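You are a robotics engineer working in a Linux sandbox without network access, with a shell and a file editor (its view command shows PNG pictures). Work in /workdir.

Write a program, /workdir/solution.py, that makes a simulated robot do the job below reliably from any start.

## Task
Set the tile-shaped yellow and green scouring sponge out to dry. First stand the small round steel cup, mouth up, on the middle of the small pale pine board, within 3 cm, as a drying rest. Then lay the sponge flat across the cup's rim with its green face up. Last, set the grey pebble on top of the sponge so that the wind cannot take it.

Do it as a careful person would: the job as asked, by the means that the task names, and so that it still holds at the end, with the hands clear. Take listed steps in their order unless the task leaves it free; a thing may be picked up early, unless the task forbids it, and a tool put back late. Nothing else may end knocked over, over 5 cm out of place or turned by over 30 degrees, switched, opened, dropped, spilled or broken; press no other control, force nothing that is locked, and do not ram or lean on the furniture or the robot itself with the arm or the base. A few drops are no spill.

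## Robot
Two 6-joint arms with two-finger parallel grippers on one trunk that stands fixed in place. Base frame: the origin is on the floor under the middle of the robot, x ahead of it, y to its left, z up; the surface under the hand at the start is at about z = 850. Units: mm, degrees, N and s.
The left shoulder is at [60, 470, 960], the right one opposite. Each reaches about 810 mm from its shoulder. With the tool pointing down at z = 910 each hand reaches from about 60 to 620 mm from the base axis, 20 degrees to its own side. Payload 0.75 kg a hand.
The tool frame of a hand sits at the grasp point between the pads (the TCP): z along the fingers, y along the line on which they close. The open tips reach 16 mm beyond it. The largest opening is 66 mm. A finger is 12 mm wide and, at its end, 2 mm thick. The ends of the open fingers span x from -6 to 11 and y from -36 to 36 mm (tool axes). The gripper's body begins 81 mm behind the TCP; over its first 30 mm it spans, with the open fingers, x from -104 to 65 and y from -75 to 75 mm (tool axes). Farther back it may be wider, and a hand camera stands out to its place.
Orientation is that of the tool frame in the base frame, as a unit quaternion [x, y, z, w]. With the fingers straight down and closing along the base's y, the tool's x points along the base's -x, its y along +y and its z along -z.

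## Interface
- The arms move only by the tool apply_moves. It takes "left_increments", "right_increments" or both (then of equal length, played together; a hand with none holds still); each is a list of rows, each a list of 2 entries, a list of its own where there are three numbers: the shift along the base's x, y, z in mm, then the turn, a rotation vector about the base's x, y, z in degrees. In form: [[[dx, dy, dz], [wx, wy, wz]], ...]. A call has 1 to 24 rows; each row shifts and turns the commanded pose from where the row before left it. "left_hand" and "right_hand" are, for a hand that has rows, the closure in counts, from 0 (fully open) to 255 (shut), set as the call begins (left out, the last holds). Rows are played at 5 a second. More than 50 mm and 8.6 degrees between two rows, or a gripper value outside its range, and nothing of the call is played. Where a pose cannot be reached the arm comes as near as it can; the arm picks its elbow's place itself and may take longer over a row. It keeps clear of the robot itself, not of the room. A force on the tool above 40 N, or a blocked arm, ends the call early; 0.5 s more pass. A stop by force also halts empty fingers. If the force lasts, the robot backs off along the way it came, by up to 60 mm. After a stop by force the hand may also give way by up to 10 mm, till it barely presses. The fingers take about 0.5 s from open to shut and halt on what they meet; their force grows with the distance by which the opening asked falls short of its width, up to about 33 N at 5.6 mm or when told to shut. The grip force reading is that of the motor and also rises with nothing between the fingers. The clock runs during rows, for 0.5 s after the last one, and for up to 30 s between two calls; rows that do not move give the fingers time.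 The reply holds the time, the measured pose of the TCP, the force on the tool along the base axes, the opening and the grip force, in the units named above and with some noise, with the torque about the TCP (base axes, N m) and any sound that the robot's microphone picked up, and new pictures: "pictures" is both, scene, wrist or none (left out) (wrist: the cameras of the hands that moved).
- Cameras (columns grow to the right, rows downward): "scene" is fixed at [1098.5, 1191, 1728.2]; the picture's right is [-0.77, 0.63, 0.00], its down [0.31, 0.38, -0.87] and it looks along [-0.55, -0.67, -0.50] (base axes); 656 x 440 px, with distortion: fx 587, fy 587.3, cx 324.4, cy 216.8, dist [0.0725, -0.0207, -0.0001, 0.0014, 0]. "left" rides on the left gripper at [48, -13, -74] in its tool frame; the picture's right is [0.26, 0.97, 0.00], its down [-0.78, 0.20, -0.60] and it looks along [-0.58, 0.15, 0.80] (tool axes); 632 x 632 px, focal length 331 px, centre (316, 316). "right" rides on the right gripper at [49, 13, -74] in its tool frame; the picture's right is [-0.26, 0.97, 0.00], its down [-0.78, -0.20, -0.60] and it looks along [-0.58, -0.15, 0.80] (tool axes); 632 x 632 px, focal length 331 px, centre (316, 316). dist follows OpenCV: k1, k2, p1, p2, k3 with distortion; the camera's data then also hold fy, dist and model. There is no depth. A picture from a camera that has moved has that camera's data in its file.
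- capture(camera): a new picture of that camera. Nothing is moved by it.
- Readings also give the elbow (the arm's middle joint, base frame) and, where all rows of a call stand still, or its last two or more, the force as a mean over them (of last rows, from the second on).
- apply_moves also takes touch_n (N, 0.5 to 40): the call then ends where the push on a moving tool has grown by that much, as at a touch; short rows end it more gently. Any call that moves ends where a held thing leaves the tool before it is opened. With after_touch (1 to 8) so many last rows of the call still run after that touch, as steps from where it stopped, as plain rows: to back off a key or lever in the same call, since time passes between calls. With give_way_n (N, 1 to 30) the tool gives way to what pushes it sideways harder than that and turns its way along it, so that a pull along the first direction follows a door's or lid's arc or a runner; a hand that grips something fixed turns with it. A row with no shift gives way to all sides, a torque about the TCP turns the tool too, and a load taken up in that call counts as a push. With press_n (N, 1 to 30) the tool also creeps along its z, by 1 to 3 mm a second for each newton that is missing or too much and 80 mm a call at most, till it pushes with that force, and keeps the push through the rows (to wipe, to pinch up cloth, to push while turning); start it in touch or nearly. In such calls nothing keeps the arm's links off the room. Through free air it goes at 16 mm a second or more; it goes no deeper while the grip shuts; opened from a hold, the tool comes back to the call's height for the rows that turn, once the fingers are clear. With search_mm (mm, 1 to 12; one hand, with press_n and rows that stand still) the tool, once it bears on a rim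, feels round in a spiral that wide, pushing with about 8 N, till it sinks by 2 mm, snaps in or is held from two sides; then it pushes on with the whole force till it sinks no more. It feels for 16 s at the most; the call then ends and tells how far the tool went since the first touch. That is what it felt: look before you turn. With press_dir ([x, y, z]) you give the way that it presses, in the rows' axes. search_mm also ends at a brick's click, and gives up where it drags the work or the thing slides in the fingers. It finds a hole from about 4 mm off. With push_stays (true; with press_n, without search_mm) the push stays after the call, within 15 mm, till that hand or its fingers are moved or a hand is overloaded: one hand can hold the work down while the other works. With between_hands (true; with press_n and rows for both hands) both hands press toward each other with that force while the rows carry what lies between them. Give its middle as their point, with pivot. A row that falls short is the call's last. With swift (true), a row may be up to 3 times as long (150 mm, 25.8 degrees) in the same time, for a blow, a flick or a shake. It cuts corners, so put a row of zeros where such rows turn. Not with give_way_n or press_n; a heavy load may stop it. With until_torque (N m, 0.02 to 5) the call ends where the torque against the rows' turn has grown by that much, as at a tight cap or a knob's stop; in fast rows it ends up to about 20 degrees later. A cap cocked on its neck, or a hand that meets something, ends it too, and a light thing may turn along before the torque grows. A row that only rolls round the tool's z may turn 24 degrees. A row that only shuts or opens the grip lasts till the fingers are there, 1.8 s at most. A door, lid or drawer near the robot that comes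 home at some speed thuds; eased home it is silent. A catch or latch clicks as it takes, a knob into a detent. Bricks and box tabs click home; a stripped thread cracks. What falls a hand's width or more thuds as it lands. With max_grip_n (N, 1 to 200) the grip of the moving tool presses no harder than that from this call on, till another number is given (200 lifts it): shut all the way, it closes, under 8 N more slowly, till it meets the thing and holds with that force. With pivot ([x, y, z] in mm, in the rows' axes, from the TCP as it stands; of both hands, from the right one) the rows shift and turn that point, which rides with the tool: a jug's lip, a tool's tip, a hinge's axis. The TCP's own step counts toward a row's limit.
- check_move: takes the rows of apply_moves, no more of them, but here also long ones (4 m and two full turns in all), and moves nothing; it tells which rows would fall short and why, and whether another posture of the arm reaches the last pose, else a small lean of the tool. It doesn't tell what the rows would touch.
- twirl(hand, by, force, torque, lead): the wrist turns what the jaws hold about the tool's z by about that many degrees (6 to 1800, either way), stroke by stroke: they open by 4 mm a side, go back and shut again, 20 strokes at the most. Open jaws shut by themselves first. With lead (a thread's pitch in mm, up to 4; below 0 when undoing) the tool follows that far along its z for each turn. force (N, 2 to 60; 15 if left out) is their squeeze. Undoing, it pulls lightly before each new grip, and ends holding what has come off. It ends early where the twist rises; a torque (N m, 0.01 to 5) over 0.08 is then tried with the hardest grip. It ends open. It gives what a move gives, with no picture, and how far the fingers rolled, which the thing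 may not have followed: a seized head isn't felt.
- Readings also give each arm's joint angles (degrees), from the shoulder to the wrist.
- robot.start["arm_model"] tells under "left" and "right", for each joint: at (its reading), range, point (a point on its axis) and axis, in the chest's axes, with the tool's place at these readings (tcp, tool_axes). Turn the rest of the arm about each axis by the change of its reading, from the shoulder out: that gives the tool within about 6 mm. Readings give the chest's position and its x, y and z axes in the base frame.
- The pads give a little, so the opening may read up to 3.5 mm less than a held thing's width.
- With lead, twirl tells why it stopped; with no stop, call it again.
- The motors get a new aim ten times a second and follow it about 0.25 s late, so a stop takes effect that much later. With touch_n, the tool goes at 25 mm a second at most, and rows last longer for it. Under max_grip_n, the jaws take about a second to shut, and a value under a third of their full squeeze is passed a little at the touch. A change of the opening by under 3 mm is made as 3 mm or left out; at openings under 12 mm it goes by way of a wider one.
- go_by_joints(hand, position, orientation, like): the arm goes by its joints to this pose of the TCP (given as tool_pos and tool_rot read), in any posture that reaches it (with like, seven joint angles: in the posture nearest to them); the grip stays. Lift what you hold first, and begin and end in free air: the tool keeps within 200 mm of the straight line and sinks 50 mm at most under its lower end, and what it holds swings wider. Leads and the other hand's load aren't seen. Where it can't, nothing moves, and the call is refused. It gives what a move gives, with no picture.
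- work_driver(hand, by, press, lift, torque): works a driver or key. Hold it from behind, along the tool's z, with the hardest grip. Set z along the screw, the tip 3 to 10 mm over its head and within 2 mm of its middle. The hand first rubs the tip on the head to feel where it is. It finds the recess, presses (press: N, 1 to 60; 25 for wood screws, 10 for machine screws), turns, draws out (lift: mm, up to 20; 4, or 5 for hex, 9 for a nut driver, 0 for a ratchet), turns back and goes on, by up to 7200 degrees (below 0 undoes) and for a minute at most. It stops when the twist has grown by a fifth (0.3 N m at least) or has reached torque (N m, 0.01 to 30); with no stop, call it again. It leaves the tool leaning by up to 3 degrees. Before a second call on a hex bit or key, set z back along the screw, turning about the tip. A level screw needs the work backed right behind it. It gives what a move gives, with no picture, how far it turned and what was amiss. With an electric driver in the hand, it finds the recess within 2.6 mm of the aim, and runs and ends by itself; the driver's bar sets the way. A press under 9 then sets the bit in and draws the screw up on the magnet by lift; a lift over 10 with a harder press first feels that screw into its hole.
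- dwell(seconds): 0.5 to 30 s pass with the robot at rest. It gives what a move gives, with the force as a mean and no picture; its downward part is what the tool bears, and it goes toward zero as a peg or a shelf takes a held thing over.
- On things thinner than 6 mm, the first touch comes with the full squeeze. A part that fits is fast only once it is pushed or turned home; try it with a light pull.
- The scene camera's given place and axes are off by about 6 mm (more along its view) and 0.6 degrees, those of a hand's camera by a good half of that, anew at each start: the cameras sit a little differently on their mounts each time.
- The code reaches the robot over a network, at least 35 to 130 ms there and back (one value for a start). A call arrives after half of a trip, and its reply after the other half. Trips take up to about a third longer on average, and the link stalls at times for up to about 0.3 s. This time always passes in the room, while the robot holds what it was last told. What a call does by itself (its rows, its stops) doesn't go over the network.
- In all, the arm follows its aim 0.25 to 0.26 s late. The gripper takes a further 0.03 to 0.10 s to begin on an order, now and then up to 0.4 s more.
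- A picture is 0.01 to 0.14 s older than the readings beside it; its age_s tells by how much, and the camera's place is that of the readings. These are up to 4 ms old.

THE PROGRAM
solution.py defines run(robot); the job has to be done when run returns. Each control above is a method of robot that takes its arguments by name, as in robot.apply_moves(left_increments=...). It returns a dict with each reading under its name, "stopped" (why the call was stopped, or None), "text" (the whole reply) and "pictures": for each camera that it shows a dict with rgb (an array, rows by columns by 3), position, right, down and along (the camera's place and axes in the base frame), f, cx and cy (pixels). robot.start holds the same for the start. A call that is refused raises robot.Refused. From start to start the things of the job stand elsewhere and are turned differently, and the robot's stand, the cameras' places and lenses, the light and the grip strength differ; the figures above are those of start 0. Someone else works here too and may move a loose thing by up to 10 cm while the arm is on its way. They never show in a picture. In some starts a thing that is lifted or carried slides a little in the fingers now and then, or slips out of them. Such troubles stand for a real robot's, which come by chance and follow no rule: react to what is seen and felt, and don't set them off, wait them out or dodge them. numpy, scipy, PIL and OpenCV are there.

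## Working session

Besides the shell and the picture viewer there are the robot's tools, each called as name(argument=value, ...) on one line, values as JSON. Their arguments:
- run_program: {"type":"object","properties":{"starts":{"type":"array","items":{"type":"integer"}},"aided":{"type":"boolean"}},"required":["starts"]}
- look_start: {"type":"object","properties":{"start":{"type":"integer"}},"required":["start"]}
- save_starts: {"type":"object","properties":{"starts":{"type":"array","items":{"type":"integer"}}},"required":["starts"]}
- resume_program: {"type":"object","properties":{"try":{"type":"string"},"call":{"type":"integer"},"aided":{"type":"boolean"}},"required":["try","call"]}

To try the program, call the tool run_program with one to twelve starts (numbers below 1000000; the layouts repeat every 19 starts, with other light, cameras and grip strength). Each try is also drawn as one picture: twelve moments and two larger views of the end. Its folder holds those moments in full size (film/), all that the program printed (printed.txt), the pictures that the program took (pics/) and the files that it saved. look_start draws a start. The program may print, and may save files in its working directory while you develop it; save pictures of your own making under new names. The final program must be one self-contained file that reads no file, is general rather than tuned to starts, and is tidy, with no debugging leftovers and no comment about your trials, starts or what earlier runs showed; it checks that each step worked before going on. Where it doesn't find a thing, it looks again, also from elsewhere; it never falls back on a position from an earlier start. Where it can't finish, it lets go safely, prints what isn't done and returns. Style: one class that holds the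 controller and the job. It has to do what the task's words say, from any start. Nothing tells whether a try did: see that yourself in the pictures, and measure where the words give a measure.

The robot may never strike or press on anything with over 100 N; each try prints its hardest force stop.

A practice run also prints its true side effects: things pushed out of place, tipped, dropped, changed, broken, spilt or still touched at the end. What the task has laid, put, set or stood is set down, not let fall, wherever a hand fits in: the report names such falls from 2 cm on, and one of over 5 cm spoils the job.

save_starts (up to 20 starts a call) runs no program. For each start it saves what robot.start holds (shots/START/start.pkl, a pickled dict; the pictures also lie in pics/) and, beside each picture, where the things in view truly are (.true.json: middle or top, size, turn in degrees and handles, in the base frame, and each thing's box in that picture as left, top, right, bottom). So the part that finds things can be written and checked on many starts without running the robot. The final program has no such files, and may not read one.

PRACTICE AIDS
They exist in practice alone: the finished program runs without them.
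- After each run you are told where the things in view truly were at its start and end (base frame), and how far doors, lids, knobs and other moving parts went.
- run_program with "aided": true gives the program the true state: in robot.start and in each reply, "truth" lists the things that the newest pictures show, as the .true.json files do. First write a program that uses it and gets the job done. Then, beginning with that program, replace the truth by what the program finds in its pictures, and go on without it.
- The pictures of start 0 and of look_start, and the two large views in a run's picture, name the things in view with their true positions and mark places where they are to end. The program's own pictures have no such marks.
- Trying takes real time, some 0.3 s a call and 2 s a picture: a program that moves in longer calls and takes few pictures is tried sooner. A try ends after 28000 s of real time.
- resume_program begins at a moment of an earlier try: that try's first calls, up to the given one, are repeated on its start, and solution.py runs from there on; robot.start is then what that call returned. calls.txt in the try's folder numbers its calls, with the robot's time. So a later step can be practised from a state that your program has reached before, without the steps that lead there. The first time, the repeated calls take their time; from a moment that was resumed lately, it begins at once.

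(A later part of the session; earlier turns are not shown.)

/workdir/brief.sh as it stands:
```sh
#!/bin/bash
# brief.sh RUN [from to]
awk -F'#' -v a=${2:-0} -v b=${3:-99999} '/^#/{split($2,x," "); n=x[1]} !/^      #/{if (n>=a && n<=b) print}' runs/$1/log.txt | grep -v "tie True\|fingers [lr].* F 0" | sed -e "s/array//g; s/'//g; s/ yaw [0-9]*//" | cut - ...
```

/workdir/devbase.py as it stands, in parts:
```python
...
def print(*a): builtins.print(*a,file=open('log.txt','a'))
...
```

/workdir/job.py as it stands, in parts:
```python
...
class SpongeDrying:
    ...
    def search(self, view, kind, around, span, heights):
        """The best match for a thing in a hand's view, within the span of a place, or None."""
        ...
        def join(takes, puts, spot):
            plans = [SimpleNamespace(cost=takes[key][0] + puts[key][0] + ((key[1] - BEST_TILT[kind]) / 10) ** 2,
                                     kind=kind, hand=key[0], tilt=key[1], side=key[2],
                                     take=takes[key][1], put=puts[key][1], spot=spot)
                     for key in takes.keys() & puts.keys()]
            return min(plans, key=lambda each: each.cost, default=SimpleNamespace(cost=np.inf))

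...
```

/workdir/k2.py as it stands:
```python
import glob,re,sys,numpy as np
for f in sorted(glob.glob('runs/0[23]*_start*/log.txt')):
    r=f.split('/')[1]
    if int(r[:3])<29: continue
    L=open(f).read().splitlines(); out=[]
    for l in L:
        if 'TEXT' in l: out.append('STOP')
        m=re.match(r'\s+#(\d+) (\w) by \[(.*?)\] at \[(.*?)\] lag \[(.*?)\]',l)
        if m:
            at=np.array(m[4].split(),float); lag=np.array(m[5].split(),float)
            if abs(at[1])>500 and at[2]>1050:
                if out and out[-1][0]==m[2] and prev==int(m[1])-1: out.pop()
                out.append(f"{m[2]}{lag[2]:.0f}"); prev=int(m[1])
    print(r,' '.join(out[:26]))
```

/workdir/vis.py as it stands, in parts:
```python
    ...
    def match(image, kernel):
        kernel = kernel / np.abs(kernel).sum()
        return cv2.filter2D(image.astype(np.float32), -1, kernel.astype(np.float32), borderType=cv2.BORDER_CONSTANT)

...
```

```bash
cd /workdir && cat vis.py
```

```text
"""Stand the steel cup on the pine board, lay the sponge across it and weigh it down with the pebble.

Lengths are in mm and angles in degrees, in the base frame unless a name says otherwise.
"""
from itertools import product
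from types import SimpleNamespace

import cv2
import numpy as np
from scipy.ndimage import gaussian_filter1d, maximum_filter, minimum_filter1d
from scipy.optimize import least_squares
from scipy.spatial.transform import Rotation

UP = np.array([0.0, 0.0, 1.0])
TABLE_Z = 850.0
WORK_AREA = ((240.0, 800.0), (-520.0, 460.0))

BOARD = np.array([260.0, 190.0, 15.0])
SPONGE = np.array([90.0, 60.0, 30.0])
GREEN_LAYER = 7.7
RIM_RADIUS = 35.0
PEBBLE_AXES = np.array([29.5, 24.5, 17.8])

# The usual least and greatest redness and yellowness of the cloth's white stripes.
USUAL_WHITE = ((0.0, 0.04), (0.05, 0.14))

# A thing's place is the middle of the cup's rim, of the sponge's green face, or of the pebble.
PLACE_HEIGHT = {"cup": 31.0, "sponge": 30.0, "pebble": 17.5}


# ---------------------------------------------------------------- geometry

def unit(vectors):
    return vectors / (np.linalg.norm(vectors, axis=-1, keepdims=True) + 1e-9)


def turn(rotvec):
    return Rotation.from_rotvec(rotvec, degrees=True).as_matrix()


def rotvec_of(matrix):
    return Rotation.from_matrix(matrix).as_rotvec(degrees=True)


def way(heading):
    return np.array([np.cos(np.radians(heading)), np.sin(np.radians(heading)), 0.0])


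def heading_of(vector):
    return np.degrees(np.arctan2(vector[1], vector[0]))


def apart(a, b):
    """Distance in plan."""
    return np.linalg.norm((a - b)[..., :2], axis=-1)


def grid(xs, ys, zs):
    return np.stack(np.meshgrid(xs, ys, zs, indexing="ij"), -1).astype(float)


def solve(misfit, start, doubts, tolerance):
    """Least squares that discounts misfits beyond the tolerance, and keeps each change near zero by its doubt."""
    def residuals(change):
        off = misfit(change)
        return np.r_[np.sign(off) * tolerance * np.sqrt(np.log1p((off / tolerance) ** 2)), change / doubts]
    return least_squares(residuals, start, max_nfev=25)


def thing(place, axes=np.eye(3), score=0.0):
    """A thing's pose: its place, and as columns its long, short and upward axes."""
    return SimpleNamespace(place=np.array(place, float), axes=axes, score=score)


def best_first(things):
    return sorted(things, key=lambda each: -each.score)


# ---------------------------------------------------------------- pictures

def make_view(picture, place=None, axes=None):
    """A picture with its camera and its colours as brightness, redness and yellowness."""
    red, green, blue = np.log(cv2.GaussianBlur(picture["rgb"].astype(np.float32), (0, 0), 0.7) + 12).transpose(2, 0, 1)
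    return SimpleNamespace(
        colour=np.dstack([(red + green + blue) / 3, red - green, green - blue]),
        free=np.ones(red.shape, np.float32),
        place=np.array(picture["position"], float) if place is None else place,
        axes=np.array([picture["right"], picture["down"], picture["along"]], float) if axes is None else axes,
        focal=np.array([picture["f"], picture.get("fy", picture["f"])], float),
        centre=np.array([picture["cx"], picture["cy"]], float),
        dist=np.array(picture.get("dist", np.zeros(5)), float))


def project(view, points):
    local = (points - view.place) @ view.axes.T
    x, y = np.moveaxis(local[..., :2] / np.maximum(local[..., 2:], 1.0), -1, 0)
    if np.any(view.dist):
        k1, k2, p1, p2, k3 = view.dist
        r2 = np.minimum(x * x + y * y, 1.5)
        radial = 1 + r2 * (k1 + r2 * (k2 + r2 * k3))
        x, y = (x * radial + 2 * p1 * x * y + p2 * (r2 + 2 * x * x),
                y * radial + 2 * p2 * x * y + p1 * (r2 + 2 * y * y))
    return np.stack([x, y], -1) * view.focal + view.centre


def sample(image, pixels):
    """The image's values between its pixels; zero outside."""
    count, channels = pixels.size // 2, image.shape[2:]
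    block = np.resize(np.clip(pixels, -9, 9999).astype(np.float32), (count // 1024 + 1, 1024, 2))
    values = cv2.remap(image, block, None, cv2.INTER_LINEAR)
    return values.reshape(-1, *channels)[:count].reshape(*pixels.shape[:-1], *channels)


def pixels_per_mm(view, place):
    return view.focal[0] / max((place - view.place) @ view.axes[2], 40.0)


def loop_normals(loop):
    """Unit normals of closed curves, pointing outward."""
    along = np.roll(loop, -1, -2) - np.roll(loop, 1, -2)
    normals = unit(np.stack([along[..., 1], -along[..., 0]], -1))
    outward = (normals * (loop - loop.mean(-2, keepdims=True))).sum((-1, -2), keepdims=True)
    return normals * np.sign(outward)


def table_white(view):
    """The hue of the cloth's white stripes, or None if too little of the table is in view."""
    pixels = project(view, grid(np.arange(*WORK_AREA[0], 3), np.arange(*WORK_AREA[1], 3), [TABLE_Z]).reshape(-1, 3))
    colours = sample(view.colour, pixels)[sample(view.free, pixels) > 0.99]
    blue = colours @ [1, -1 / 3, -2 / 3]
    return np.median(colours[blue > np.percentile(blue, 93), 1:], 0) if len(blue) > 3000 else None


def balance(view, whites):
    """Add the view's white to those that its camera has shown, and take out what colour cast they reveal."""
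    white = table_white(view)
    if white is not None and len(whites) < 5:
        whites.append(white)
    if whites:
        white = np.median(whites, 0)
        view.colour[..., 1:] -= white - np.clip(white, *USUAL_WHITE)


def edge_directions(colour, blur):
    """Cosine and sine of twice the gradient's angle, times a strength that levels off at one."""
    smooth = cv2.GaussianBlur(colour * np.float32([0.6, 1.5, 1.2]), (0, 0), blur)
    dy, dx = (g * blur for g in np.gradient(smooth, axis=(0, 1)))
    energy = (dx * dx + dy * dy).sum(2) + 0.035 ** 2
    return (dx * dx - dy * dy).sum(2) / energy, 2 * (dx * dy).sum(2) / energy


def hide(view, points, margin):
    """Mark the part of the picture that a convex body covers."""
    hull = cv2.convexHull(np.clip(project(view, points), -3000, 3000).astype(np.int32))
    cv2.fillConvexPoly(view.free, hull, 0.0)
    cv2.polylines(view.free, [hull], True, 0.0, 2 * margin)


# ---------------------------------------------------------------- the board

def beyond_board(board, points):
    """How far points lie outside the board in plan; negative within it."""
    return (np.abs((points - board.place) @ board.axes) - BOARD / 2)[..., :2].max(-1)


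def hue_odds(colour, own, other):
    """For each cell, how much more its hue belongs to the cells of one mask than to those of the other: 0 to 1."""
    bins = np.moveaxis(np.clip((colour[..., 1:] + 0.2) / [0.008, 0.016], 0, 79).astype(int), -1, 0)

    def frequency(mask):
        counts = np.histogram2d(*bins[:, mask], bins=np.arange(81))[0] / max(mask.sum(), 1)
        return cv2.GaussianBlur(counts, (0, 0), 1.2)[tuple(bins)]

    return frequency(own) / (frequency(own) + frequency(other) + 1e-4)


def find_board(view):
    """Match the board in a plan view of the work area: by its edges and plain wood, then closely by its own hues."""
    cell = 2.5
    (near, far), sides = WORK_AREA
    cells = grid(np.arange(near - 40, far, cell), np.arange(*sides, cell), [TABLE_Z + BOARD[2]])[:, :, 0]
    colour = sample(view.colour, project(view, cells))
    cos2, sin2 = edge_directions(colour, 1.0)
    to_eye = view.place - cells.mean((0, 1))
    foot_shift = to_eye * BOARD[2] / to_eye[2]
    span = np.arange(-76, 77) * cell
    offsets = grid(span, span, [0])[:, :, 0]

    def match(image, kernel):
        kernel = kernel / np.abs(kernel).sum()
        return cv2.filter2D(image.astype(np.float32), -1, kernel.astype(np.float32), borderType=cv2.BORDER_CONSTANT)

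    def border(points):
        """Distance outside the outline, and the outline itself: positive at the ends, negative along the sides."""
        beyond = (np.abs(points) - BOARD / 2)[..., :2]
        return beyond.max(-1), np.exp(-0.5 * (beyond.max(-1) / 3) ** 2) * np.sign(beyond[..., 0] - beyond[..., 1])

    def best_at(yaw, wood, band, weights):
        axes = turn(UP * yaw)
        (off_top, top), (off_foot, foot) = border(offsets @ axes), border((offsets - foot_shift) @ axes)
        within, around = np.abs(off_top + band / 2) < band / 2, np.abs(np.minimum(off_top, off_foot) - band / 2) < band / 2
        across_ends = sin2 * np.sin(np.radians(2 * yaw)) - cos2 * np.cos(np.radians(2 * yaw))
        scores = (match(across_ends, top + 0.6 * foot * (off_top > 2))
                  + weights[0] * match(wood, within) - weights[1] * match(wood, around))
        return thing(cells[np.unravel_index(scores.argmax(), scores.shape)], axes, scores.max())

    def refined(rough):
        off = beyond_board(rough, cells)
        wood = hue_odds(colour, warm & (off < -12), (12 < off) & (off < 70))
        return [best_at(heading_of(rough.axes[:, 0]) + more, wood, 14, (1.5, 1.5)) for more in range(-14, 15)]

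    bright, redness, yellowness = colour.transpose(2, 0, 1)
    warm = (yellowness > 0.12) & (bright > 4.2) & (redness > -0.08)
    plain = warm * (1 - np.maximum(cos2, 0))
    leads = best_first(best_at(yaw, plain, 40, (0.5, 0.25)) for yaw in range(0, 180, 2))
    rivals = [each for each in leads if apart(each.place, leads[0].place) > 60 and each.score > 0.7 * leads[0].score]
    board = best_first(each for rough in leads[:1] + rivals[:1] for each in refined(rough))[0]
    return board if board.score > 0.6 else None


# ---------------------------------------------------------------- the cup and the pebble

def outline(kind, places, axes, eye, count):
    """Points on the cup's rim, or on the pebble's outline as seen from the eye."""
    angles = np.linspace(0, 2 * np.pi, count, endpoint=False)[:, None]
    places = places[..., None, :]
    if kind == "cup":
        return places + RIM_RADIUS * (np.cos(angles) * axes[:, 0] + np.sin(angles) * axes[:, 1])
    shape = axes * PEBBLE_AXES
    to_eye = (eye - places) @ np.linalg.inv(shape).T
    near = 1 / np.maximum((to_eye ** 2).sum(-1, keepdims=True), 1.5)
    across = unit(np.cross(to_eye, [0.01, 0.0, 1.0]))
    circle = np.cos(angles) * across + np.sin(angles) * np.cross(unit(to_eye), across)
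    return places + (to_eye * near + circle * np.sqrt(1 - near)) @ shape.T


def edge_field(view, blur):
    """The edge directions where the picture is free, and the mask of that."""
    return np.dstack([*edge_directions(view.colour, blur), np.ones_like(view.free)]).astype(np.float32) * view.free[..., None]


def round_scores(view, field, kind, places, axes):
    """How much each place looks like the thing: an edge all round, bare steel or stone within, colour without."""
    loop = project(view, outline(kind, places, axes, view.place, 32))
    nx, ny = np.moveaxis(loop_normals(loop), -1, 0)
    cos2, sin2, free = np.moveaxis(sample(field, loop), -1, 0)
    edge = (cos2 * (nx * nx - ny * ny) + sin2 * 2 * nx * ny).sum(-1) / np.maximum(free.sum(-1), 22)

    def rings(*scales):
        middle = loop.mean(-2, keepdims=True)
        pixels = np.concatenate([middle + scale * (loop[..., ::2, :] - middle) for scale in scales], -2)
        return sample(view.colour, pixels), sample(view.free, pixels) > 0.99

    def share(mask, seen):
        return (mask & seen).sum(-1) / np.maximum(seen.sum(-1), 0.5 * seen.shape[-1])

    (within, seen), (without, seen_without) = rings(0.4, 0.75), rings(1.3)
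    bright, redness, yellowness = np.moveaxis(within, -1, 0)
    typical = np.median(within, -2, keepdims=True)
    coloured = share(np.abs(without - typical)[..., 1:].max(-1) > 0.12, seen_without)
    grey = (np.abs(redness - 0.02) < 0.16) & (yellowness < 0.2)
    if kind == "cup":
        shaded = bright < np.maximum(4.6, np.median(without[..., 0], -1, keepdims=True) - 0.25)
        bare = share(grey & (yellowness > -0.35), seen) * np.minimum(1, 0.3 + 2 * share(shaded, seen))
    else:
        even = (np.abs(within - typical) < [0.55, 0.07, 0.08]).all(-1)
        bare = share(grey & even & (yellowness > -0.08), seen) ** 2 * np.clip((typical[..., 0, 0] - 4.1) / 0.6, 0, 1)
    return edge * bare * np.minimum(1, 0.3 + 2 * coloured)


def round_candidates(view, kind, places):
    """Separate matches for the cup or the pebble on a grid of places, the best first."""
    field = edge_field(view, max(0.6, 2.0 * pixels_per_mm(view, places.reshape(-1, 3).mean(0))))
    turns = [turn(UP * yaw) for yaw in (range(0, 180, 20) if kind == "pebble" else [0])]
    scores = np.array([round_scores(view, field, kind, row, turns[0]) for row in places])
    peaks = np.argwhere((scores == maximum_filter(scores, 11)) & (scores > 0.08))
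    steps = np.arange(-6, 6.1, 1.5)
    found = []
    for peak in sorted(map(tuple, peaks), key=lambda peak: -scores[peak])[:12]:
        near = places[peak] + grid(steps, steps, [0]).reshape(-1, 3)
        close = np.array([round_scores(view, field, kind, near, axes) for axes in turns])
        which_turn, which_place = np.unravel_index(close.argmax(), close.shape)
        found.append(thing(near[which_place], turns[which_turn], close.max()))
    return best_first(found)


def edge_points(view, loop, reach, blur, weights, inner=None):
    """The clearest colour edge across each point of a closed curve, and whether there is one.

    With an inner colour, edges count less once the way from within has left that colour.
    """
    normals = loop_normals(loop)
    step = max(0.25, blur / 3)
    offsets = np.arange(-reach - 3 * blur, reach + 3 * blur, step)
    pixels = loop[:, None] + normals[:, None] * offsets[:, None]
    colours = sample(view.colour, pixels) * weights
    change = gaussian_filter1d(colours, blur / step, axis=1, order=1, mode="nearest")
    strength = np.linalg.norm(change, axis=2) * blur / step
    clear = minimum_filter1d(sample(view.free, pixels), int(4 * blur / step) | 1, axis=1) > 0.99
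    strength *= clear * np.exp(-0.5 * (offsets / reach) ** 2) * (np.abs(offsets) <= reach)
    if inner is not None:
        strayed = np.maximum.accumulate(np.linalg.norm(colours - inner * weights, axis=2), axis=1)
        strength /= 1 + (np.roll(strayed, int((2 * blur + 1) / step), axis=1) / 0.3) ** 4
    best, each = strength.argmax(1), np.arange(len(loop))
    return pixels[each, best], normals, (strength[each, best] > 0.012) & clear[:, len(offsets) // 2]


def fit_round(view, kind, guess, height_doubt, turn_doubt):
    """Fit the cup's rim or the pebble's outline from a near guess; the score is the share that fits."""
    scale = pixels_per_mm(view, guess.place)
    is_cup = kind == "cup"
    weights = np.float32([0.6 if is_cup else 0.3, 1.5, 1.5])
    doubts = np.array([40, 40, height_doubt, *([turn_doubt, turn_doubt, 1] if is_cup else [2, 2, 6 * turn_doubt])])

    def loop_at(change):
        return project(view, outline(kind, guess.place + change[:3], turn(change[3:]) @ guess.axes, view.place, 72))

    def misfit(change):
        return ((loop_at(change) - points) * normals).sum(1)[good] / max(scale, 0.6)

    change = np.zeros(6)
    for reach in (6, 5, 4, 3, 2.5) if is_cup else (7, 6, 5, 5):
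        loop = loop_at(change)
        inner = None if is_cup else np.median(sample(view.colour, (loop + loop.mean(0)) / 2), 0)
        points, normals, good = edge_points(view, loop, max(1.5, reach * scale), max(0.6, 0.6 * scale), weights, inner)
        change = solve(misfit, change, doubts / (2 if is_cup else 4), reach / 3).x
    score = (np.abs(misfit(change)) < (1.3 if is_cup else 2.5)).sum() / len(good)
    return thing(guess.place + change[:3], turn(change[3:]) @ guess.axes, score)


def cloth_within(view, kind, found):
    """The share of the outline's inside that has the colours of the cloth or of wood."""
    loop = outline(kind, found.place, found.axes, view.place, 32)
    pixels = project(view, loop.mean(0) + (loop - loop.mean(0)) * np.linspace(0.3, 0.9, 5)[:, None, None])
    _, redness, yellowness = sample(view.colour, pixels)[sample(view.free, pixels) > 0.99].T
    return ((redness > 0.25) | (yellowness > 0.3) | (yellowness < -0.4)).sum() / max(len(redness), 1)


# ---------------------------------------------------------------- the sponge

def sponge_corners(sponge, depth):
    """The corners of the sponge's upper part, down to that depth."""
    corners = np.array(list(product([-0.5, 0.5], [-0.5, 0.5], [0, -1]))) * [*SPONGE[:2], depth]
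    return sponge.place + corners @ sponge.axes.T


def hull_distance(corners, pixels):
    """How far each pixel lies outside the hull of the corners."""
    hull = corners[cv2.convexHull(corners.astype(np.float32), returnPoints=False)[:, 0]]
    return ((pixels[:, None] - hull) * side_normals(hull)).sum(2).max(1)


def side_normals(hull):
    sides = np.roll(hull, -1, 0) - hull
    return unit(np.c_[sides[:, 1], -sides[:, 0]])


def on_plane(view, pixel, height):
    """The point at that height that a pixel shows, or None above the horizon."""
    ideal = cv2.undistortPoints(((pixel - view.centre) / view.focal).reshape(1, 1, 2), np.eye(3), view.dist)
    ray = np.r_[ideal.ravel(), 1] @ view.axes
    return view.place + ray * (height - view.place[2]) / ray[2] if ray[2] < -0.05 else None


def green_mask(view):
    _, redness, yellowness = view.colour.transpose(2, 0, 1)
    green = ((redness < -0.2) & (yellowness > 0.02) & (view.free > 0)).astype(np.uint8)
    return cv2.morphologyEx(green, cv2.MORPH_OPEN, np.ones((3, 3)))


def green_patches(view):
    patches = cv2.findContours(green_mask(view), cv2.RETR_EXTERNAL, cv2.CHAIN_APPROX_NONE)[0]
    return [patch[:, 0].astype(np.float32) for patch in patches if len(patch) > 30]


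def sponge_candidates(view, height, height_doubt, turn_doubt):
    """Poses of the sponge that explain the picture's green patches, the best first."""
    found = []
    for patch in green_patches(view):
        place = on_plane(view, patch.mean(0), height)
        if place is None or not in_work_area(place):
            continue
        corners = project(view, sponge_corners(thing(place), GREEN_LAYER)).astype(np.float32)
        if 0.25 < cv2.contourArea(patch) / cv2.contourArea(cv2.convexHull(corners)) < 3:
            guesses = [thing(place, turn(UP * yaw)) for yaw in range(0, 180, 30)]
            found.append(fit_sponge(view, [patch], guesses, height_doubt, turn_doubt))
    return best_first(found)


def follow_sponge(view, guess, height_doubt, turn_doubt):
    """Fit the sponge from a near guess."""
    corners = project(view, sponge_corners(guess, GREEN_LAYER))
    near = [patch for patch in green_patches(view) if hull_distance(corners, patch).min() < 0]
    return fit_sponge(view, near, [guess], height_doubt, turn_doubt)


def fit_sponge(view, patches, guesses, height_doubt, turn_doubt):
    """Fit the green layer's silhouette to the patches' borders; the score is the share that fits."""
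    scale = pixels_per_mm(view, guesses[0].place)
    points = np.zeros((0, 2))
    for patch in patches:
        loop = gaussian_filter1d(patch, min(2.0, scale), axis=0, mode="wrap")[::max(1, len(patch) // 120)]
        edge, _, good = edge_points(view, loop, 2.5, 0.7, np.float32([0.5, 1.5, 0.5]))
        points = np.vstack([points, edge[good]])
    if len(points) < 20:
        return thing(guesses[0].place)
    doubts = np.array([60, 60, height_doubt, turn_doubt, turn_doubt, 200])

    def changed(guess, change):
        return thing(guess.place + change[:3], turn(change[3:]) @ guess.axes)

    def misfit_for(guess):
        return lambda change: hull_distance(project(view, sponge_corners(changed(guess, change), GREEN_LAYER)), points) / scale

    rough, guess = min(((solve(misfit_for(guess), np.zeros(6), doubts / 3, 3), guess) for guess in guesses),
                       key=lambda each: each[0].cost)
    misfit = misfit_for(guess)
    change = solve(misfit, solve(misfit, rough.x, doubts, 1).x, doubts, 0.4).x
    found = changed(guess, change)
    inside = project(view, found.place + grid(np.linspace(-0.4, 0.4, 9), np.linspace(-0.4, 0.4, 7), [0]) * SPONGE @ found.axes.T)
    filled = sample(green_mask(view), inside).sum() / max(sample(view.free, inside).sum(), 10)
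    found.score = (np.abs(misfit(change)) < 0.8 + 1.5 / scale).mean() * min(1, filled)
    return found


def in_work_area(place):
    return all(low < value < high for value, (low, high) in zip(place, WORK_AREA))


# ---------------------------------------------------------------- the fingers in a hand's picture

def finger_points(opening, side):
    """Corners of a finger in the tool frame: three at the tip, then those farther back."""
    corners = np.array([[7.9, 0, 16], [-1.7, 0, 16], [7.9, 3, 16], [-25.5, 6.5, -50], [15.3, 17.8, -20],
                        [21, 28, -45], [-25, 50, -55], [22, 0, -58]])
    return (corners + [0, opening / 2 - 0.14, 0]) * [1, side, 1]


def mount_shift(view, opening):
    """How far a hand's camera truly sits from its given place, from the edges of the open fingers.

    The view is in the tool frame.
    """
    points, tangents = [], []
    for side, (first, last, count) in product((-1, 1), ((0, 1, 6), (1, 3, 16), (4, 2, 12))):
        a, b = finger_points(opening, side)[[first, last]]
        points += list(a + (b - a) * np.linspace(0.12, 0.9, count)[:, None])
        tangents += [unit(b - a) * side] * count
    points, bright = np.array(points), np.ascontiguousarray(view.colour[..., 0])
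    along = unit(project(view, points + tangents) - project(view, points))
    outward = np.c_[-along[:, 1], along[:, 0]]
    shift = np.zeros(3)
    for step, reach, limit in ((1.0, 3.0, 0.4), (0.2, 1.0, 0.8)):
        span = np.arange(-12, 13) * step
        shifts = shift + grid(span, span, span).reshape(-1, 3)
        pixels = project(view, points - shifts[:, None])
        linear = np.exp(bright - 4.5) if step < 1 else bright
        contrast = sample(linear, pixels + reach * outward) - sample(linear, pixels - reach * outward)
        scores = (np.clip(contrast, -0.3, limit) if step == 1 else np.sign(contrast) * np.abs(contrast) ** limit).mean(1)
        shift = shifts[scores.argmax()]
    return shift
```

run_program(starts=[230,246,260,261,262,263,264,265,266,267,268,269], aided=true)

```text
start 230: the program ran to its end; ended at 249 s after 175 calls; force stops 0; side effects: none; picture: runs/031_start230/film.png
truly, at the start (base frame, mm): pastry ring middle [597.0, 109.0, 865.0], turned -150.0 degrees; pine board middle [448.0, -117.0, 857.0], turned -81.0 degrees; scouring sponge middle [340.0, -303.0, 865.0]; cloth weight middle [415.0, 239.0, 867.0], turned 23.0 degrees
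truly, at the end (base frame, mm): pastry ring middle [451.0, -106.0, 880.0], turned 179.0 degrees; pine board middle [448.0, -117.0, 857.0], turned -81.0 degrees; scouring sponge middle [450.0, -105.0, 911.0]; cloth weight middle [450.0, -108.0, 942.0], turned -57.0 degrees
Mishap: the pebble is no longer where it was
Done: the cup stands on the board, the sponge lies across it and the pebble on top.

start 246: the program ran to its end; ended at 218 s after 159 calls; force stops 0; side effects: none; picture: runs/031_start246/film.png
truly, at the start (base frame, mm): pastry ring middle [655.0, 116.0, 865.0], turned 104.0 degrees; pine board middle [476.0, -87.0, 857.0], turned -67.0 degrees; scouring sponge middle [345.0, -328.0, 865.0]; cloth weight middle [327.0, 179.0, 867.0], turned 16.0 degrees
truly, at the end (base frame, mm): pastry ring middle [473.0, -85.0, 880.0], turned 48.0 degrees; pine board middle [476.0, -87.0, 857.0], turned -67.0 degrees; scouring sponge middle [472.0, -84.0, 911.0]; cloth weight middle [468.0, -86.0, 942.0], turned -54.0 degrees
Done: the cup stands on the board, the sponge lies across it and the pebble on top.

start 260: the program ran to its end; ended at 227 s after 157 calls; force stops 0; side effects: none; picture: runs/031_start260/film.png
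truly, at the start (base frame, mm): pastry ring middle [541.0, 199.0, 865.0], turned -27.0 degrees; pine board middle [512.0, -33.0, 857.0], turned 124.0 degrees; scouring sponge middle [566.0, -305.0, 865.0]; cloth weight middle [352.0, 175.0, 867.0], turned -39.0 degrees
truly, at the end (base frame, mm): pastry ring middle [500.0, -36.0, 880.0], turned -48.0 degrees; pine board middle [512.0, -33.0, 857.0], turned 124.0 degrees; scouring sponge middle [494.0, -35.0, 911.0]; cloth weight middle [496.0, -36.0, 942.0], turned -65.0 degrees
Done: the cup stands on the board, the sponge lies across it and the pebble on top.

start 261: the program ran to its end; ended at 278 s after 203 calls; force stops 0; side effects: none; picture: runs/031_start261/film.png
truly, at the start (base frame, mm): pastry ring middle [487.0, 139.0, 865.0], turned 28.0 degrees; pine board middle [458.0, -154.0, 857.0], turned -85.0 degrees; scouring sponge middle [335.0, -368.0, 865.0]; cloth weight middle [347.0, 106.0, 867.0], turned 0.0 degrees
truly, at the end (base frame, mm): pastry ring middle [460.0, -151.0, 880.0], turned -21.0 degrees; pine board middle [458.0, -154.0, 857.0], turned -85.0 degrees; scouring sponge middle [458.0, -151.0, 911.0]; cloth weight middle [462.0, -150.0, 942.0], turned 17.0 degrees
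Mishap: the cup is no longer where it was
Done: the cup stands on the board, the sponge lies across it and the pebble on top.

start 262: the program ran to its end; ended at 224 s after 160 calls; force stops 0; side effects: none; picture: runs/031_start262/film.png
truly, at the start (base frame, mm): pastry ring middle [579.0, 121.0, 865.0], turned 48.0 degrees; pine board middle [448.0, -82.0, 857.0], turned 85.0 degrees; scouring sponge middle [577.0, -297.0, 865.0]; cloth weight middle [460.0, 176.0, 867.0], turned -84.0 degrees
truly, at the end (base frame, mm): pastry ring middle [448.0, -85.0, 880.0], turned 90.0 degrees; pine board middle [448.0, -82.0, 857.0], turned 85.0 degrees; scouring sponge middle [446.0, -85.0, 911.0]; cloth weight middle [446.0, -85.0, 942.0], turned -54.0 degrees
Done: the cup stands on the board, the sponge lies across it and the pebble on top.

start 263: the program ran to its end; ended at 251 s after 156 calls; force stops 0; side effects: none; picture: runs/031_start263/film.png
truly, at the start (base frame, mm): pastry ring middle [617.0, 218.0, 865.0], turned 111.0 degrees; pine board middle [531.0, -28.0, 857.0], turned 50.0 degrees; scouring sponge middle [491.0, -253.0, 865.0]; cloth weight middle [327.0, 194.0, 867.0], turned -127.0 degrees
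truly, at the end (base frame, mm): pastry ring middle [527.0, -23.0, 880.0], turned 109.0 degrees; pine board middle [531.0, -28.0, 857.0], turned 50.0 degrees; scouring sponge middle [526.0, -19.0, 911.0]; cloth weight middle [529.0, -19.0, 942.0], turned -28.0 degrees
Done: the cup stands on the board, the sponge lies across it and the pebble on top.

start 264: the program ran to its end; ended at 227 s after 157 calls; force stops 0; side effects: none; picture: runs/031_start264/film.png
truly, at the start (base frame, mm): pastry ring middle [571.0, 215.0, 865.0], turned -27.0 degrees; pine board middle [572.0, -41.0, 857.0], turned 116.0 degrees; scouring sponge middle [505.0, -241.0, 865.0]; cloth weight middle [434.0, 167.0, 867.0], turned -24.0 degrees
truly, at the end (base frame, mm): pastry ring middle [559.0, -40.0, 880.0], turned -31.0 degrees; pine board middle [572.0, -41.0, 857.0], turned 116.0 degrees; scouring sponge middle [555.0, -38.0, 911.0]; cloth weight middle [555.0, -43.0, 942.0], turned -65.0 degrees
Done: the cup stands on the board, the sponge lies across it and the pebble on top.

start 265: the program ran to its end; ended at 217 s after 152 calls; force stops 0; side effects: none; picture: runs/031_start265/film.png
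truly, at the start (base frame, mm): pastry ring middle [655.0, 116.0, 865.0], turned 104.0 degrees; pine board middle [476.0, -87.0, 857.0], turned -67.0 degrees; scouring sponge middle [345.0, -328.0, 865.0]; cloth weight middle [327.0, 179.0, 867.0], turned 16.0 degrees
truly, at the end (base frame, mm): pastry ring middle [469.0, -81.0, 880.0], turned 67.0 degrees; pine board middle [476.0, -87.0, 857.0], turned -67.0 degrees; scouring sponge middle [471.0, -84.0, 911.0]; cloth weight middle [469.0, -89.0, 942.0], turned -52.0 degrees
Done: the cup stands on the board, the sponge lies across it and the pebble on top.

start 266: the program ran to its end; ended at 207 s after 143 calls; force stops 0; side effects: none; picture: runs/031_start266/film.png
truly, at the start (base frame, mm): pastry ring middle [557.0, 279.0, 865.0], turned -51.0 degrees; pine board middle [541.0, 7.0, 857.0], turned -96.0 degrees; scouring sponge middle [528.0, -211.0, 865.0]; cloth weight middle [379.0, 233.0, 867.0], turned 81.0 degrees
truly, at the end (base frame, mm): pastry ring middle [527.0, 8.0, 880.0], turned -133.0 degrees; pine board middle [541.0, 7.0, 857.0], turned -96.0 degrees; scouring sponge middle [528.0, 8.0, 911.0]; cloth weight middle [528.0, 12.0, 942.0], turned 127.0 degrees
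Done: the cup stands on the board, the sponge lies across it and the pebble on top.

start 267: the program ran to its end; ended at 231 s after 163 calls; force stops 0; side effects: none; picture: runs/031_start267/film.png
truly, at the start (base frame, mm): pastry ring middle [677.0, 215.0, 865.0], turned -144.0 degrees; pine board middle [553.0, -38.0, 857.0], turned 96.0 degrees; scouring sponge middle [408.0, -333.0, 865.0]; cloth weight middle [490.0, 232.0, 867.0], turned -108.0 degrees
truly, at the end (base frame, mm): pastry ring middle [547.0, -29.0, 880.0], turned -170.0 degrees; pine board middle [553.0, -38.0, 857.0], turned 96.0 degrees; scouring sponge middle [544.0, -31.0, 911.0]; cloth weight middle [548.0, -29.0, 942.0], turned -52.0 degrees
Done: the cup stands on the board, the sponge lies across it and the pebble on top.

start 268: the program ran to its end; ended at 220 s after 161 calls; force stops 0; side effects: none; picture: runs/031_start268/film.png
truly, at the start (base frame, mm): pastry ring middle [597.0, 109.0, 865.0], turned -150.0 degrees; pine board middle [448.0, -117.0, 857.0], turned -81.0 degrees; scouring sponge middle [340.0, -303.0, 865.0]; cloth weight middle [415.0, 239.0, 867.0], turned 23.0 degrees
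truly, at the end (base frame, mm): pastry ring middle [446.0, -112.0, 880.0], turned -129.0 degrees; pine board middle [448.0, -117.0, 857.0], turned -81.0 degrees; scouring sponge middle [447.0, -110.0, 911.0]; cloth weight middle [443.0, -113.0, 942.0], turned -64.0 degrees
Done: the cup stands on the board, the sponge lies across it and the pebble on top.

start 269: the program ran to its end; ended at 249 s after 165 calls; force stops 0; side effects: none; picture: runs/031_start269/film.png
truly, at the start (base frame, mm): pastry ring middle [487.0, 180.0, 865.0], turned -21.0 degrees; pine board middle [478.0, -82.0, 857.0], turned 25.0 degrees; scouring sponge middle [509.0, -337.0, 865.0]; cloth weight middle [381.0, 165.0, 867.0], turned 31.0 degrees
truly, at the end (base frame, mm): pastry ring middle [476.0, -90.0, 880.0], turned -6.0 degrees; pine board middle [478.0, -82.0, 857.0], turned 25.0 degrees; scouring sponge middle [476.0, -90.0, 911.0]; cloth weight middle [483.0, -90.0, 942.0], turned -36.0 degrees
Done: the cup stands on the board, the sponge lies across it and the pebble on top.
```

```bash
cd /workdir && for r in 031_start230 031_start261; do echo == $r; n=$(grep -m1 TROUBLE runs/$r/log.txt | cut -d' ' -f1 | tr -d '#'); W=200 ./brief.sh $r $((n-14)) $((n+12)); done; sed -i 's/<29/<31/' k2.py; python3 k2.py
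```

```text
== 031_start230
#107 follow sponge [ 443.4 -114.9  919.3] sc 1.00 slant 5.7 -true [ -6.8 -10.1  -6.7]
#109 STEPS 2 board [ 436.5 -127.3  865. ] {pebble: ([404., 229., 868.]), cup: ([ 459., -119.,  884.]), sponge: ([ 443., -115.,  919.])} shift [ -1.  -14.8   0. ] cup-board [ 3.7 10.6 24.8]
   TRUE cup-board [ 3.  11.  30.5] sponge-cup [-0.8  1.2 30.5] pebble-sponge [-35.2 343.8 -58.5]
#109 t=145.8 PLAN {cost: 21.0, kind: pebble, hand: left, tilt: 45, side: 0, take: 40.0, put: -56.8, spot: None}
#112 search pebble [417.3 241.9 865.4] sc 0.94 slant 0.2 -true [ 2.3  2.9 -2.1]
#112 t=154.4 PLAN {cost: 19.7, kind: pebble, hand: left, tilt: 45, side: 0, take: 27.6, put: -56.8, spot: None}
#114 follow pebble [420.3 232.9 870.2] sc 0.72 slant 0.5 -true [ 5.3 -6.1  2.7]
#116 follow pebble NONE
#116 search pebble NONE
#116 TROUBLE RuntimeError: the pebble is no longer where it was
#123 follow sponge [ 443.7 -115.   919.2] sc 1.00 slant 5.7 -true [ -6.5 -10.3  -6.8]
#125 STEPS 2 board [ 436.5 -127.3  865. ] {pebble: ([330., 190., 868.]), cup: ([ 459., -119.,  884.]), sponge: ([ 444., -115.,  919.])} shift [ -1.  -14.8   0. ] cup-board [ 3.7 10.6 24.8]
   TRUE cup-board [ 3.  11.  30.5] sponge-cup [-0.8  1.2 30.5] pebble-sponge [-108.2  302.8  -58.5]
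#125 t=177.1 PLAN {cost: 20.1, kind: pebble, hand: right, tilt: 45, side: 0, take: 55.0, put: 22.8, spot: None}
#128 search pebble [345.4 198.8 863. ] sc 0.96 slant 0.1 -true [ 3.4  0.8 -4.5]
#128 t=185.9 PLAN {cost: 20.1, kind: pebble, hand: left, tilt: 45, side: 0, take: 17.3, put: -56.7, spot: None}
== 031_start261
#48 STEPS 0 board [ 454.5 -151.   865. ] {sponge: ([ 331., -366.,  880.]), pebble: ([346., 105., 868.]), cup: ([434.,  25., 881.])} shift [-8.  4.  0.] cup-board None
   TRUE cup-board [-22.  178.   15.5] sponge-cup [-101.  -392.    -0.5] pebble-sponge [ 12.  474.  -12.5]
#48 t=71.9 PLAN {cost: 0.3, kind: cup, hand: right, tilt: 25, side: -1, take: 52.9, put: 39.0, spot: None}
#50 search cup [441.3  35.9 873.3] sc 0.96 slant 3.3 -true [ 5.3 11.9 -7.2]
#50 t=80.0 PLAN {cost: 1.4, kind: cup, hand: right, tilt: 30, side: -1, take: 73.5, put: 39.8, spot: None}
#52 follow cup [433.5  29.8 879.1] sc 0.93 slant 0.8 -true [-2.5  5.8 -1.4]
#55 follow cup NONE
#55 search cup NONE
#55 TROUBLE RuntimeError: the cup is no longer where it was
#60 STEPS 0 board [ 453.4 -142.1  865. ] {sponge: ([ 330., -357.,  880.]), pebble: ([345., 114., 868.]), cup: ([343.,  39., 881.])} shift [-9.1 12.9  0. ] cup-board None
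   TRUE cup-board [-113.   182.    15.5] sponge-cup [ -10.  -396.    -0.5] pebble-sponge [ 12.  474.  -12.5]
#60 t=94.9 PLAN {cost: 0.0, kind: cup, hand: right, tilt: 20, side: -1, take: 60.9, put: 39.8, spot: None}
#62 search cup [340.3  38.6 872.1] sc 0.85 slant 1.7 -true [-4.7 10.6 -8.4]
#62 t=103.3 PLAN {cost: 0.0, kind: cup, hand: right, tilt: 20, side: -1, take: 61.6, put: 40.5, spot: None}
#64 follow cup [339.1  37.2 878.9] sc 0.92 slant 1.6 -true [-5.9  9.2 -1.6]
#67 follow cup [341.6  33.1 882.2] sc 0.78 slant 3.6 -true [-3.4  5.1  1.7]
031_start230 l6 r-1 l-3 r-3 r-1 l5 r-2 l-5 r-1
031_start246 l10 r-3 l-7 r-3 r-2 l-6 r-3
031_start260 l10 r-5 l-6 r-4 r-4 l-1 r-3
031_start261 l-5 r-1 l-9 r-1 r0 r-0 r-1
031_start262 l9 r-2 l6 r3 r-0 l-7 r-0
031_start263 r-2 l-2 r-3 r-4 l-1 r-8 l4 r-2
031_start264 l-6 r-3 l-8 r-2 r-7 l-6 r-4
031_start265 l8 r-1 l-6 r-1 r0 l-5 r1
031_start266 l-3 r-6 l-7 r-4 l-8 l-5
031_start267 l10 r-4 l6 r-3 r-4 l-1 r-1
031_start268 l4 r-3 l-7 r-4 r-3 l-6 r-3
031_start269 l-8 r-2 l-2 r-3 r-2 l-1 r-10 l-1 r-2
```

```bash
cd /workdir && cat > k3.py <<'E'
import glob,re,sys,numpy as np
for f in sorted(glob.glob(f'runs/{sys.argv[1]}_start*/log.txt')):
    r=f.split('/')[1]; L=open(f).read().splitlines(); held=None; out=[]; lags=[]; Fs=[]; low=999
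    for l in L:
        m=re.search(r"PLAN .*'kind': '(\w+)'.*'tilt': (\d+)",l)
        if m: kind,tilt=m[1],m[2]
        m=re.match(r'\s+#(\d+) (\w) by \[(.*?)\] at \[(.*?)\] lag \[(.*?)\] w ([\d.]+) reach (\d+) F (\d+)',l)
        if m:
            lags.append(float(m[5].split()[2])); Fs.append(int(m[8])); z=float(m[4].split()[2]); by=np.array(m[3].split(),float)
            if held and np.hypot(*by[:2])>20: low=min(low,z-z0)
        m=re.match(r'#(\d+) fingers (\w+) ([\d.]+) F ([\d.]+)',l)
        if m and float(m[4])>3: held=kind; z0=z; low=999; tk=og
        m=re.match(r'#(\d+) lowered, over goal \[(.*)\]',l)
        if m:
            og=float(m[2].split()[2])
            if held: out.append(f"{held[0]}{tilt}: take{tk:+.0f} low{low:.0f} put{og:+.0f}({min(lags[-3:]):.0f})"); held=None
    print(r[4:],'F',max(Fs),' | '.join(out))
E
python3 k3.py 031
```

```text
start230 F 29 c45: take+0 low35 put+5(-11) | s30: take+0 low44 put+0(-7) | p45: take-1 low22 put-1(4)
start246 F 31 c45: take+1 low33 put+10(-14) | s30: take-0 low51 put+0(-6) | p45: take+0 low29 put-0(2)
start260 F 33 c40: take+0 low55 put+12(-10) | s30: take-1 low35 put-1(-5) | p40: take-0 low33 put+0(0)
start261 F 28 c20: take-2 low53 put+2(-17) | c20: take-1 low56 put+3(-12) | s30: take-1 low35 put-1(-4) | p35: take-0 low23 put+0(-3)
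start262 F 32 c45: take+1 low36 put+12(-7) | s30: take-0 low48 put+1(-5) | p45: take+1 low29 put-1(2)
start263 F 35 c40: take+1 low37 put+7(-14) | s30: take+0 low29 put-2(13) | p45: take+1 low28 put-0(3)
start264 F 33 c45: take+0 low46 put+10(-25) | s30: take+0 low60 put+1(-1) | p45: take-1 low35 put+0(3)
start265 F 31 c45: take+0 low35 put-1(-13) | s30: take+1 low50 put+0(-4) | p45: take-0 low29 put+0(2)
start266 F 33 c35: take-1 low46 put+13(-27) | s35: take+1 low31 put-0(-6) | p40: take-0 low32 put-0(-1)
start267 F 33 c45: take-1 low36 put+4(-10) | s30: take+0 low38 put+1(-2) | p45: take-1 low20 put-1(2)
start268 F 31 c45: take+1 low32 put+7(-12) | s30: take-1 low45 put+0(-9) | p45: take+1 low24 put-3(2)
start269 F 38 c40: take+1 low38 put+5(-12) | s25: take-0 low58 put-2(-7) | p45: take-0 low39 put-2(1)
```

View /workdir/runs/031_start230/film.png

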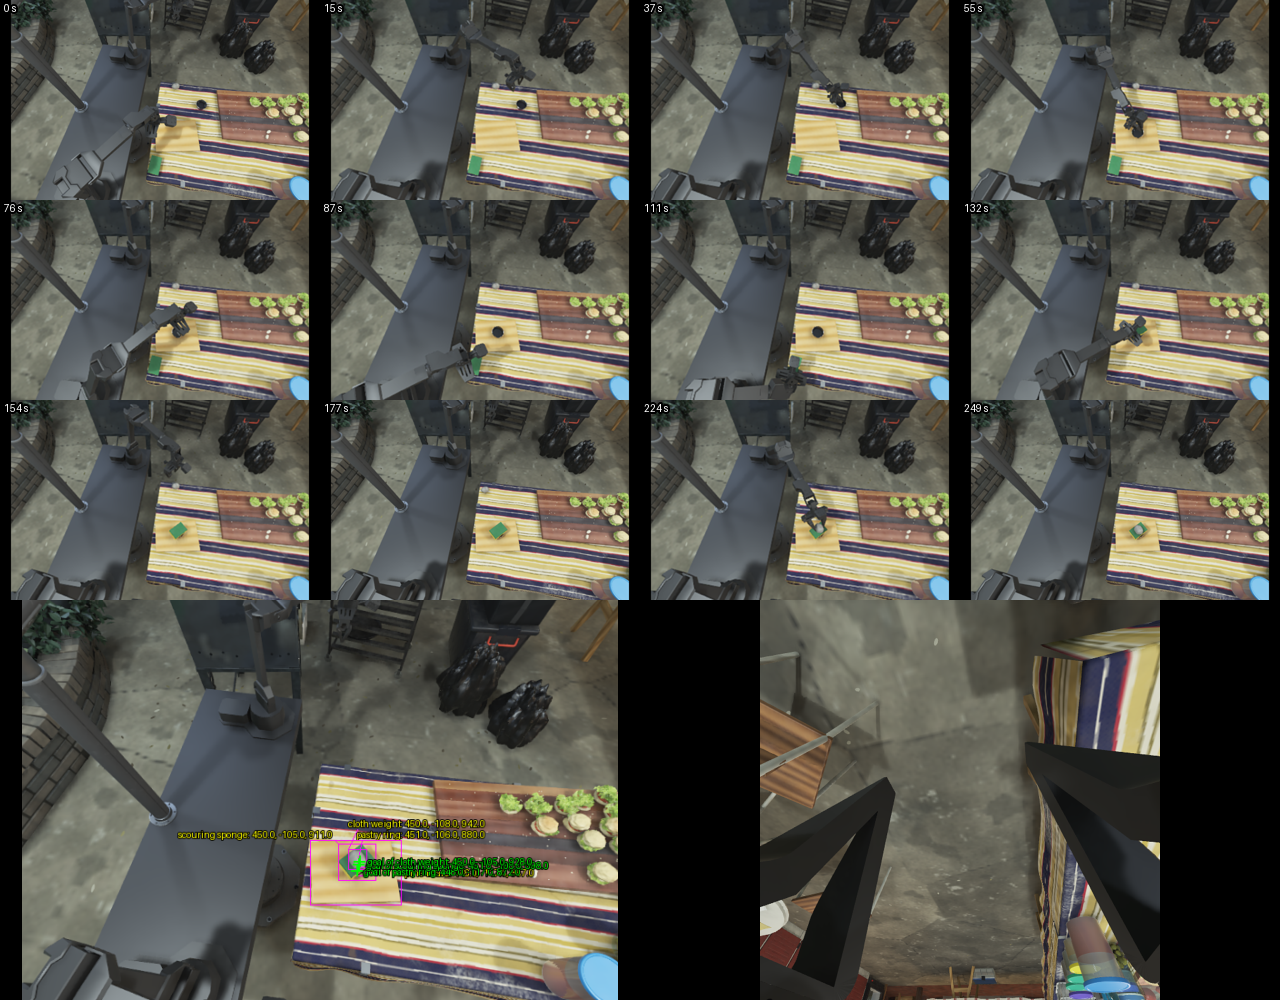

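```bash
cd /workdir && cat vis.py job.py > solution.py && cp solution.py final_b.py && python3 -m pyflakes solution.py 2>&1 | head; python3 - <<'E'
import ast,re
s=open('/workdir/solution.py').read(); t=ast.parse(s)
names=[n.name for n in ast.walk(t) if isinstance(n,ast.FunctionDef)]+[x.id for n in t.body if isinstance(n,ast.Assign) for y in n.targets for x in ast.walk(y) if isinstance(x,ast.Name)]
print('unused:',[n for n in names if len(re.findall(r'\b'+n+r'\b',s))<2])
print('longest line',max(map(len,s.splitlines())),'lines',len(s.splitlines()))
print([l for l in s.splitlines() if re.search(r'open\(|print\(|truth|pickle',l)])
E
```

```text
python3.13: No module named pyflakes
unused: ['__init__']
longest line 136 lines 1220
['                print("While clearing up:", trouble)', '                    print("Done: the cup stands on the board, the sponge lies across it and the pebble on top.")', '                print("Mishap:", trouble)', '        print("Not done:", "; ".join(STEPS[done:]))']
```

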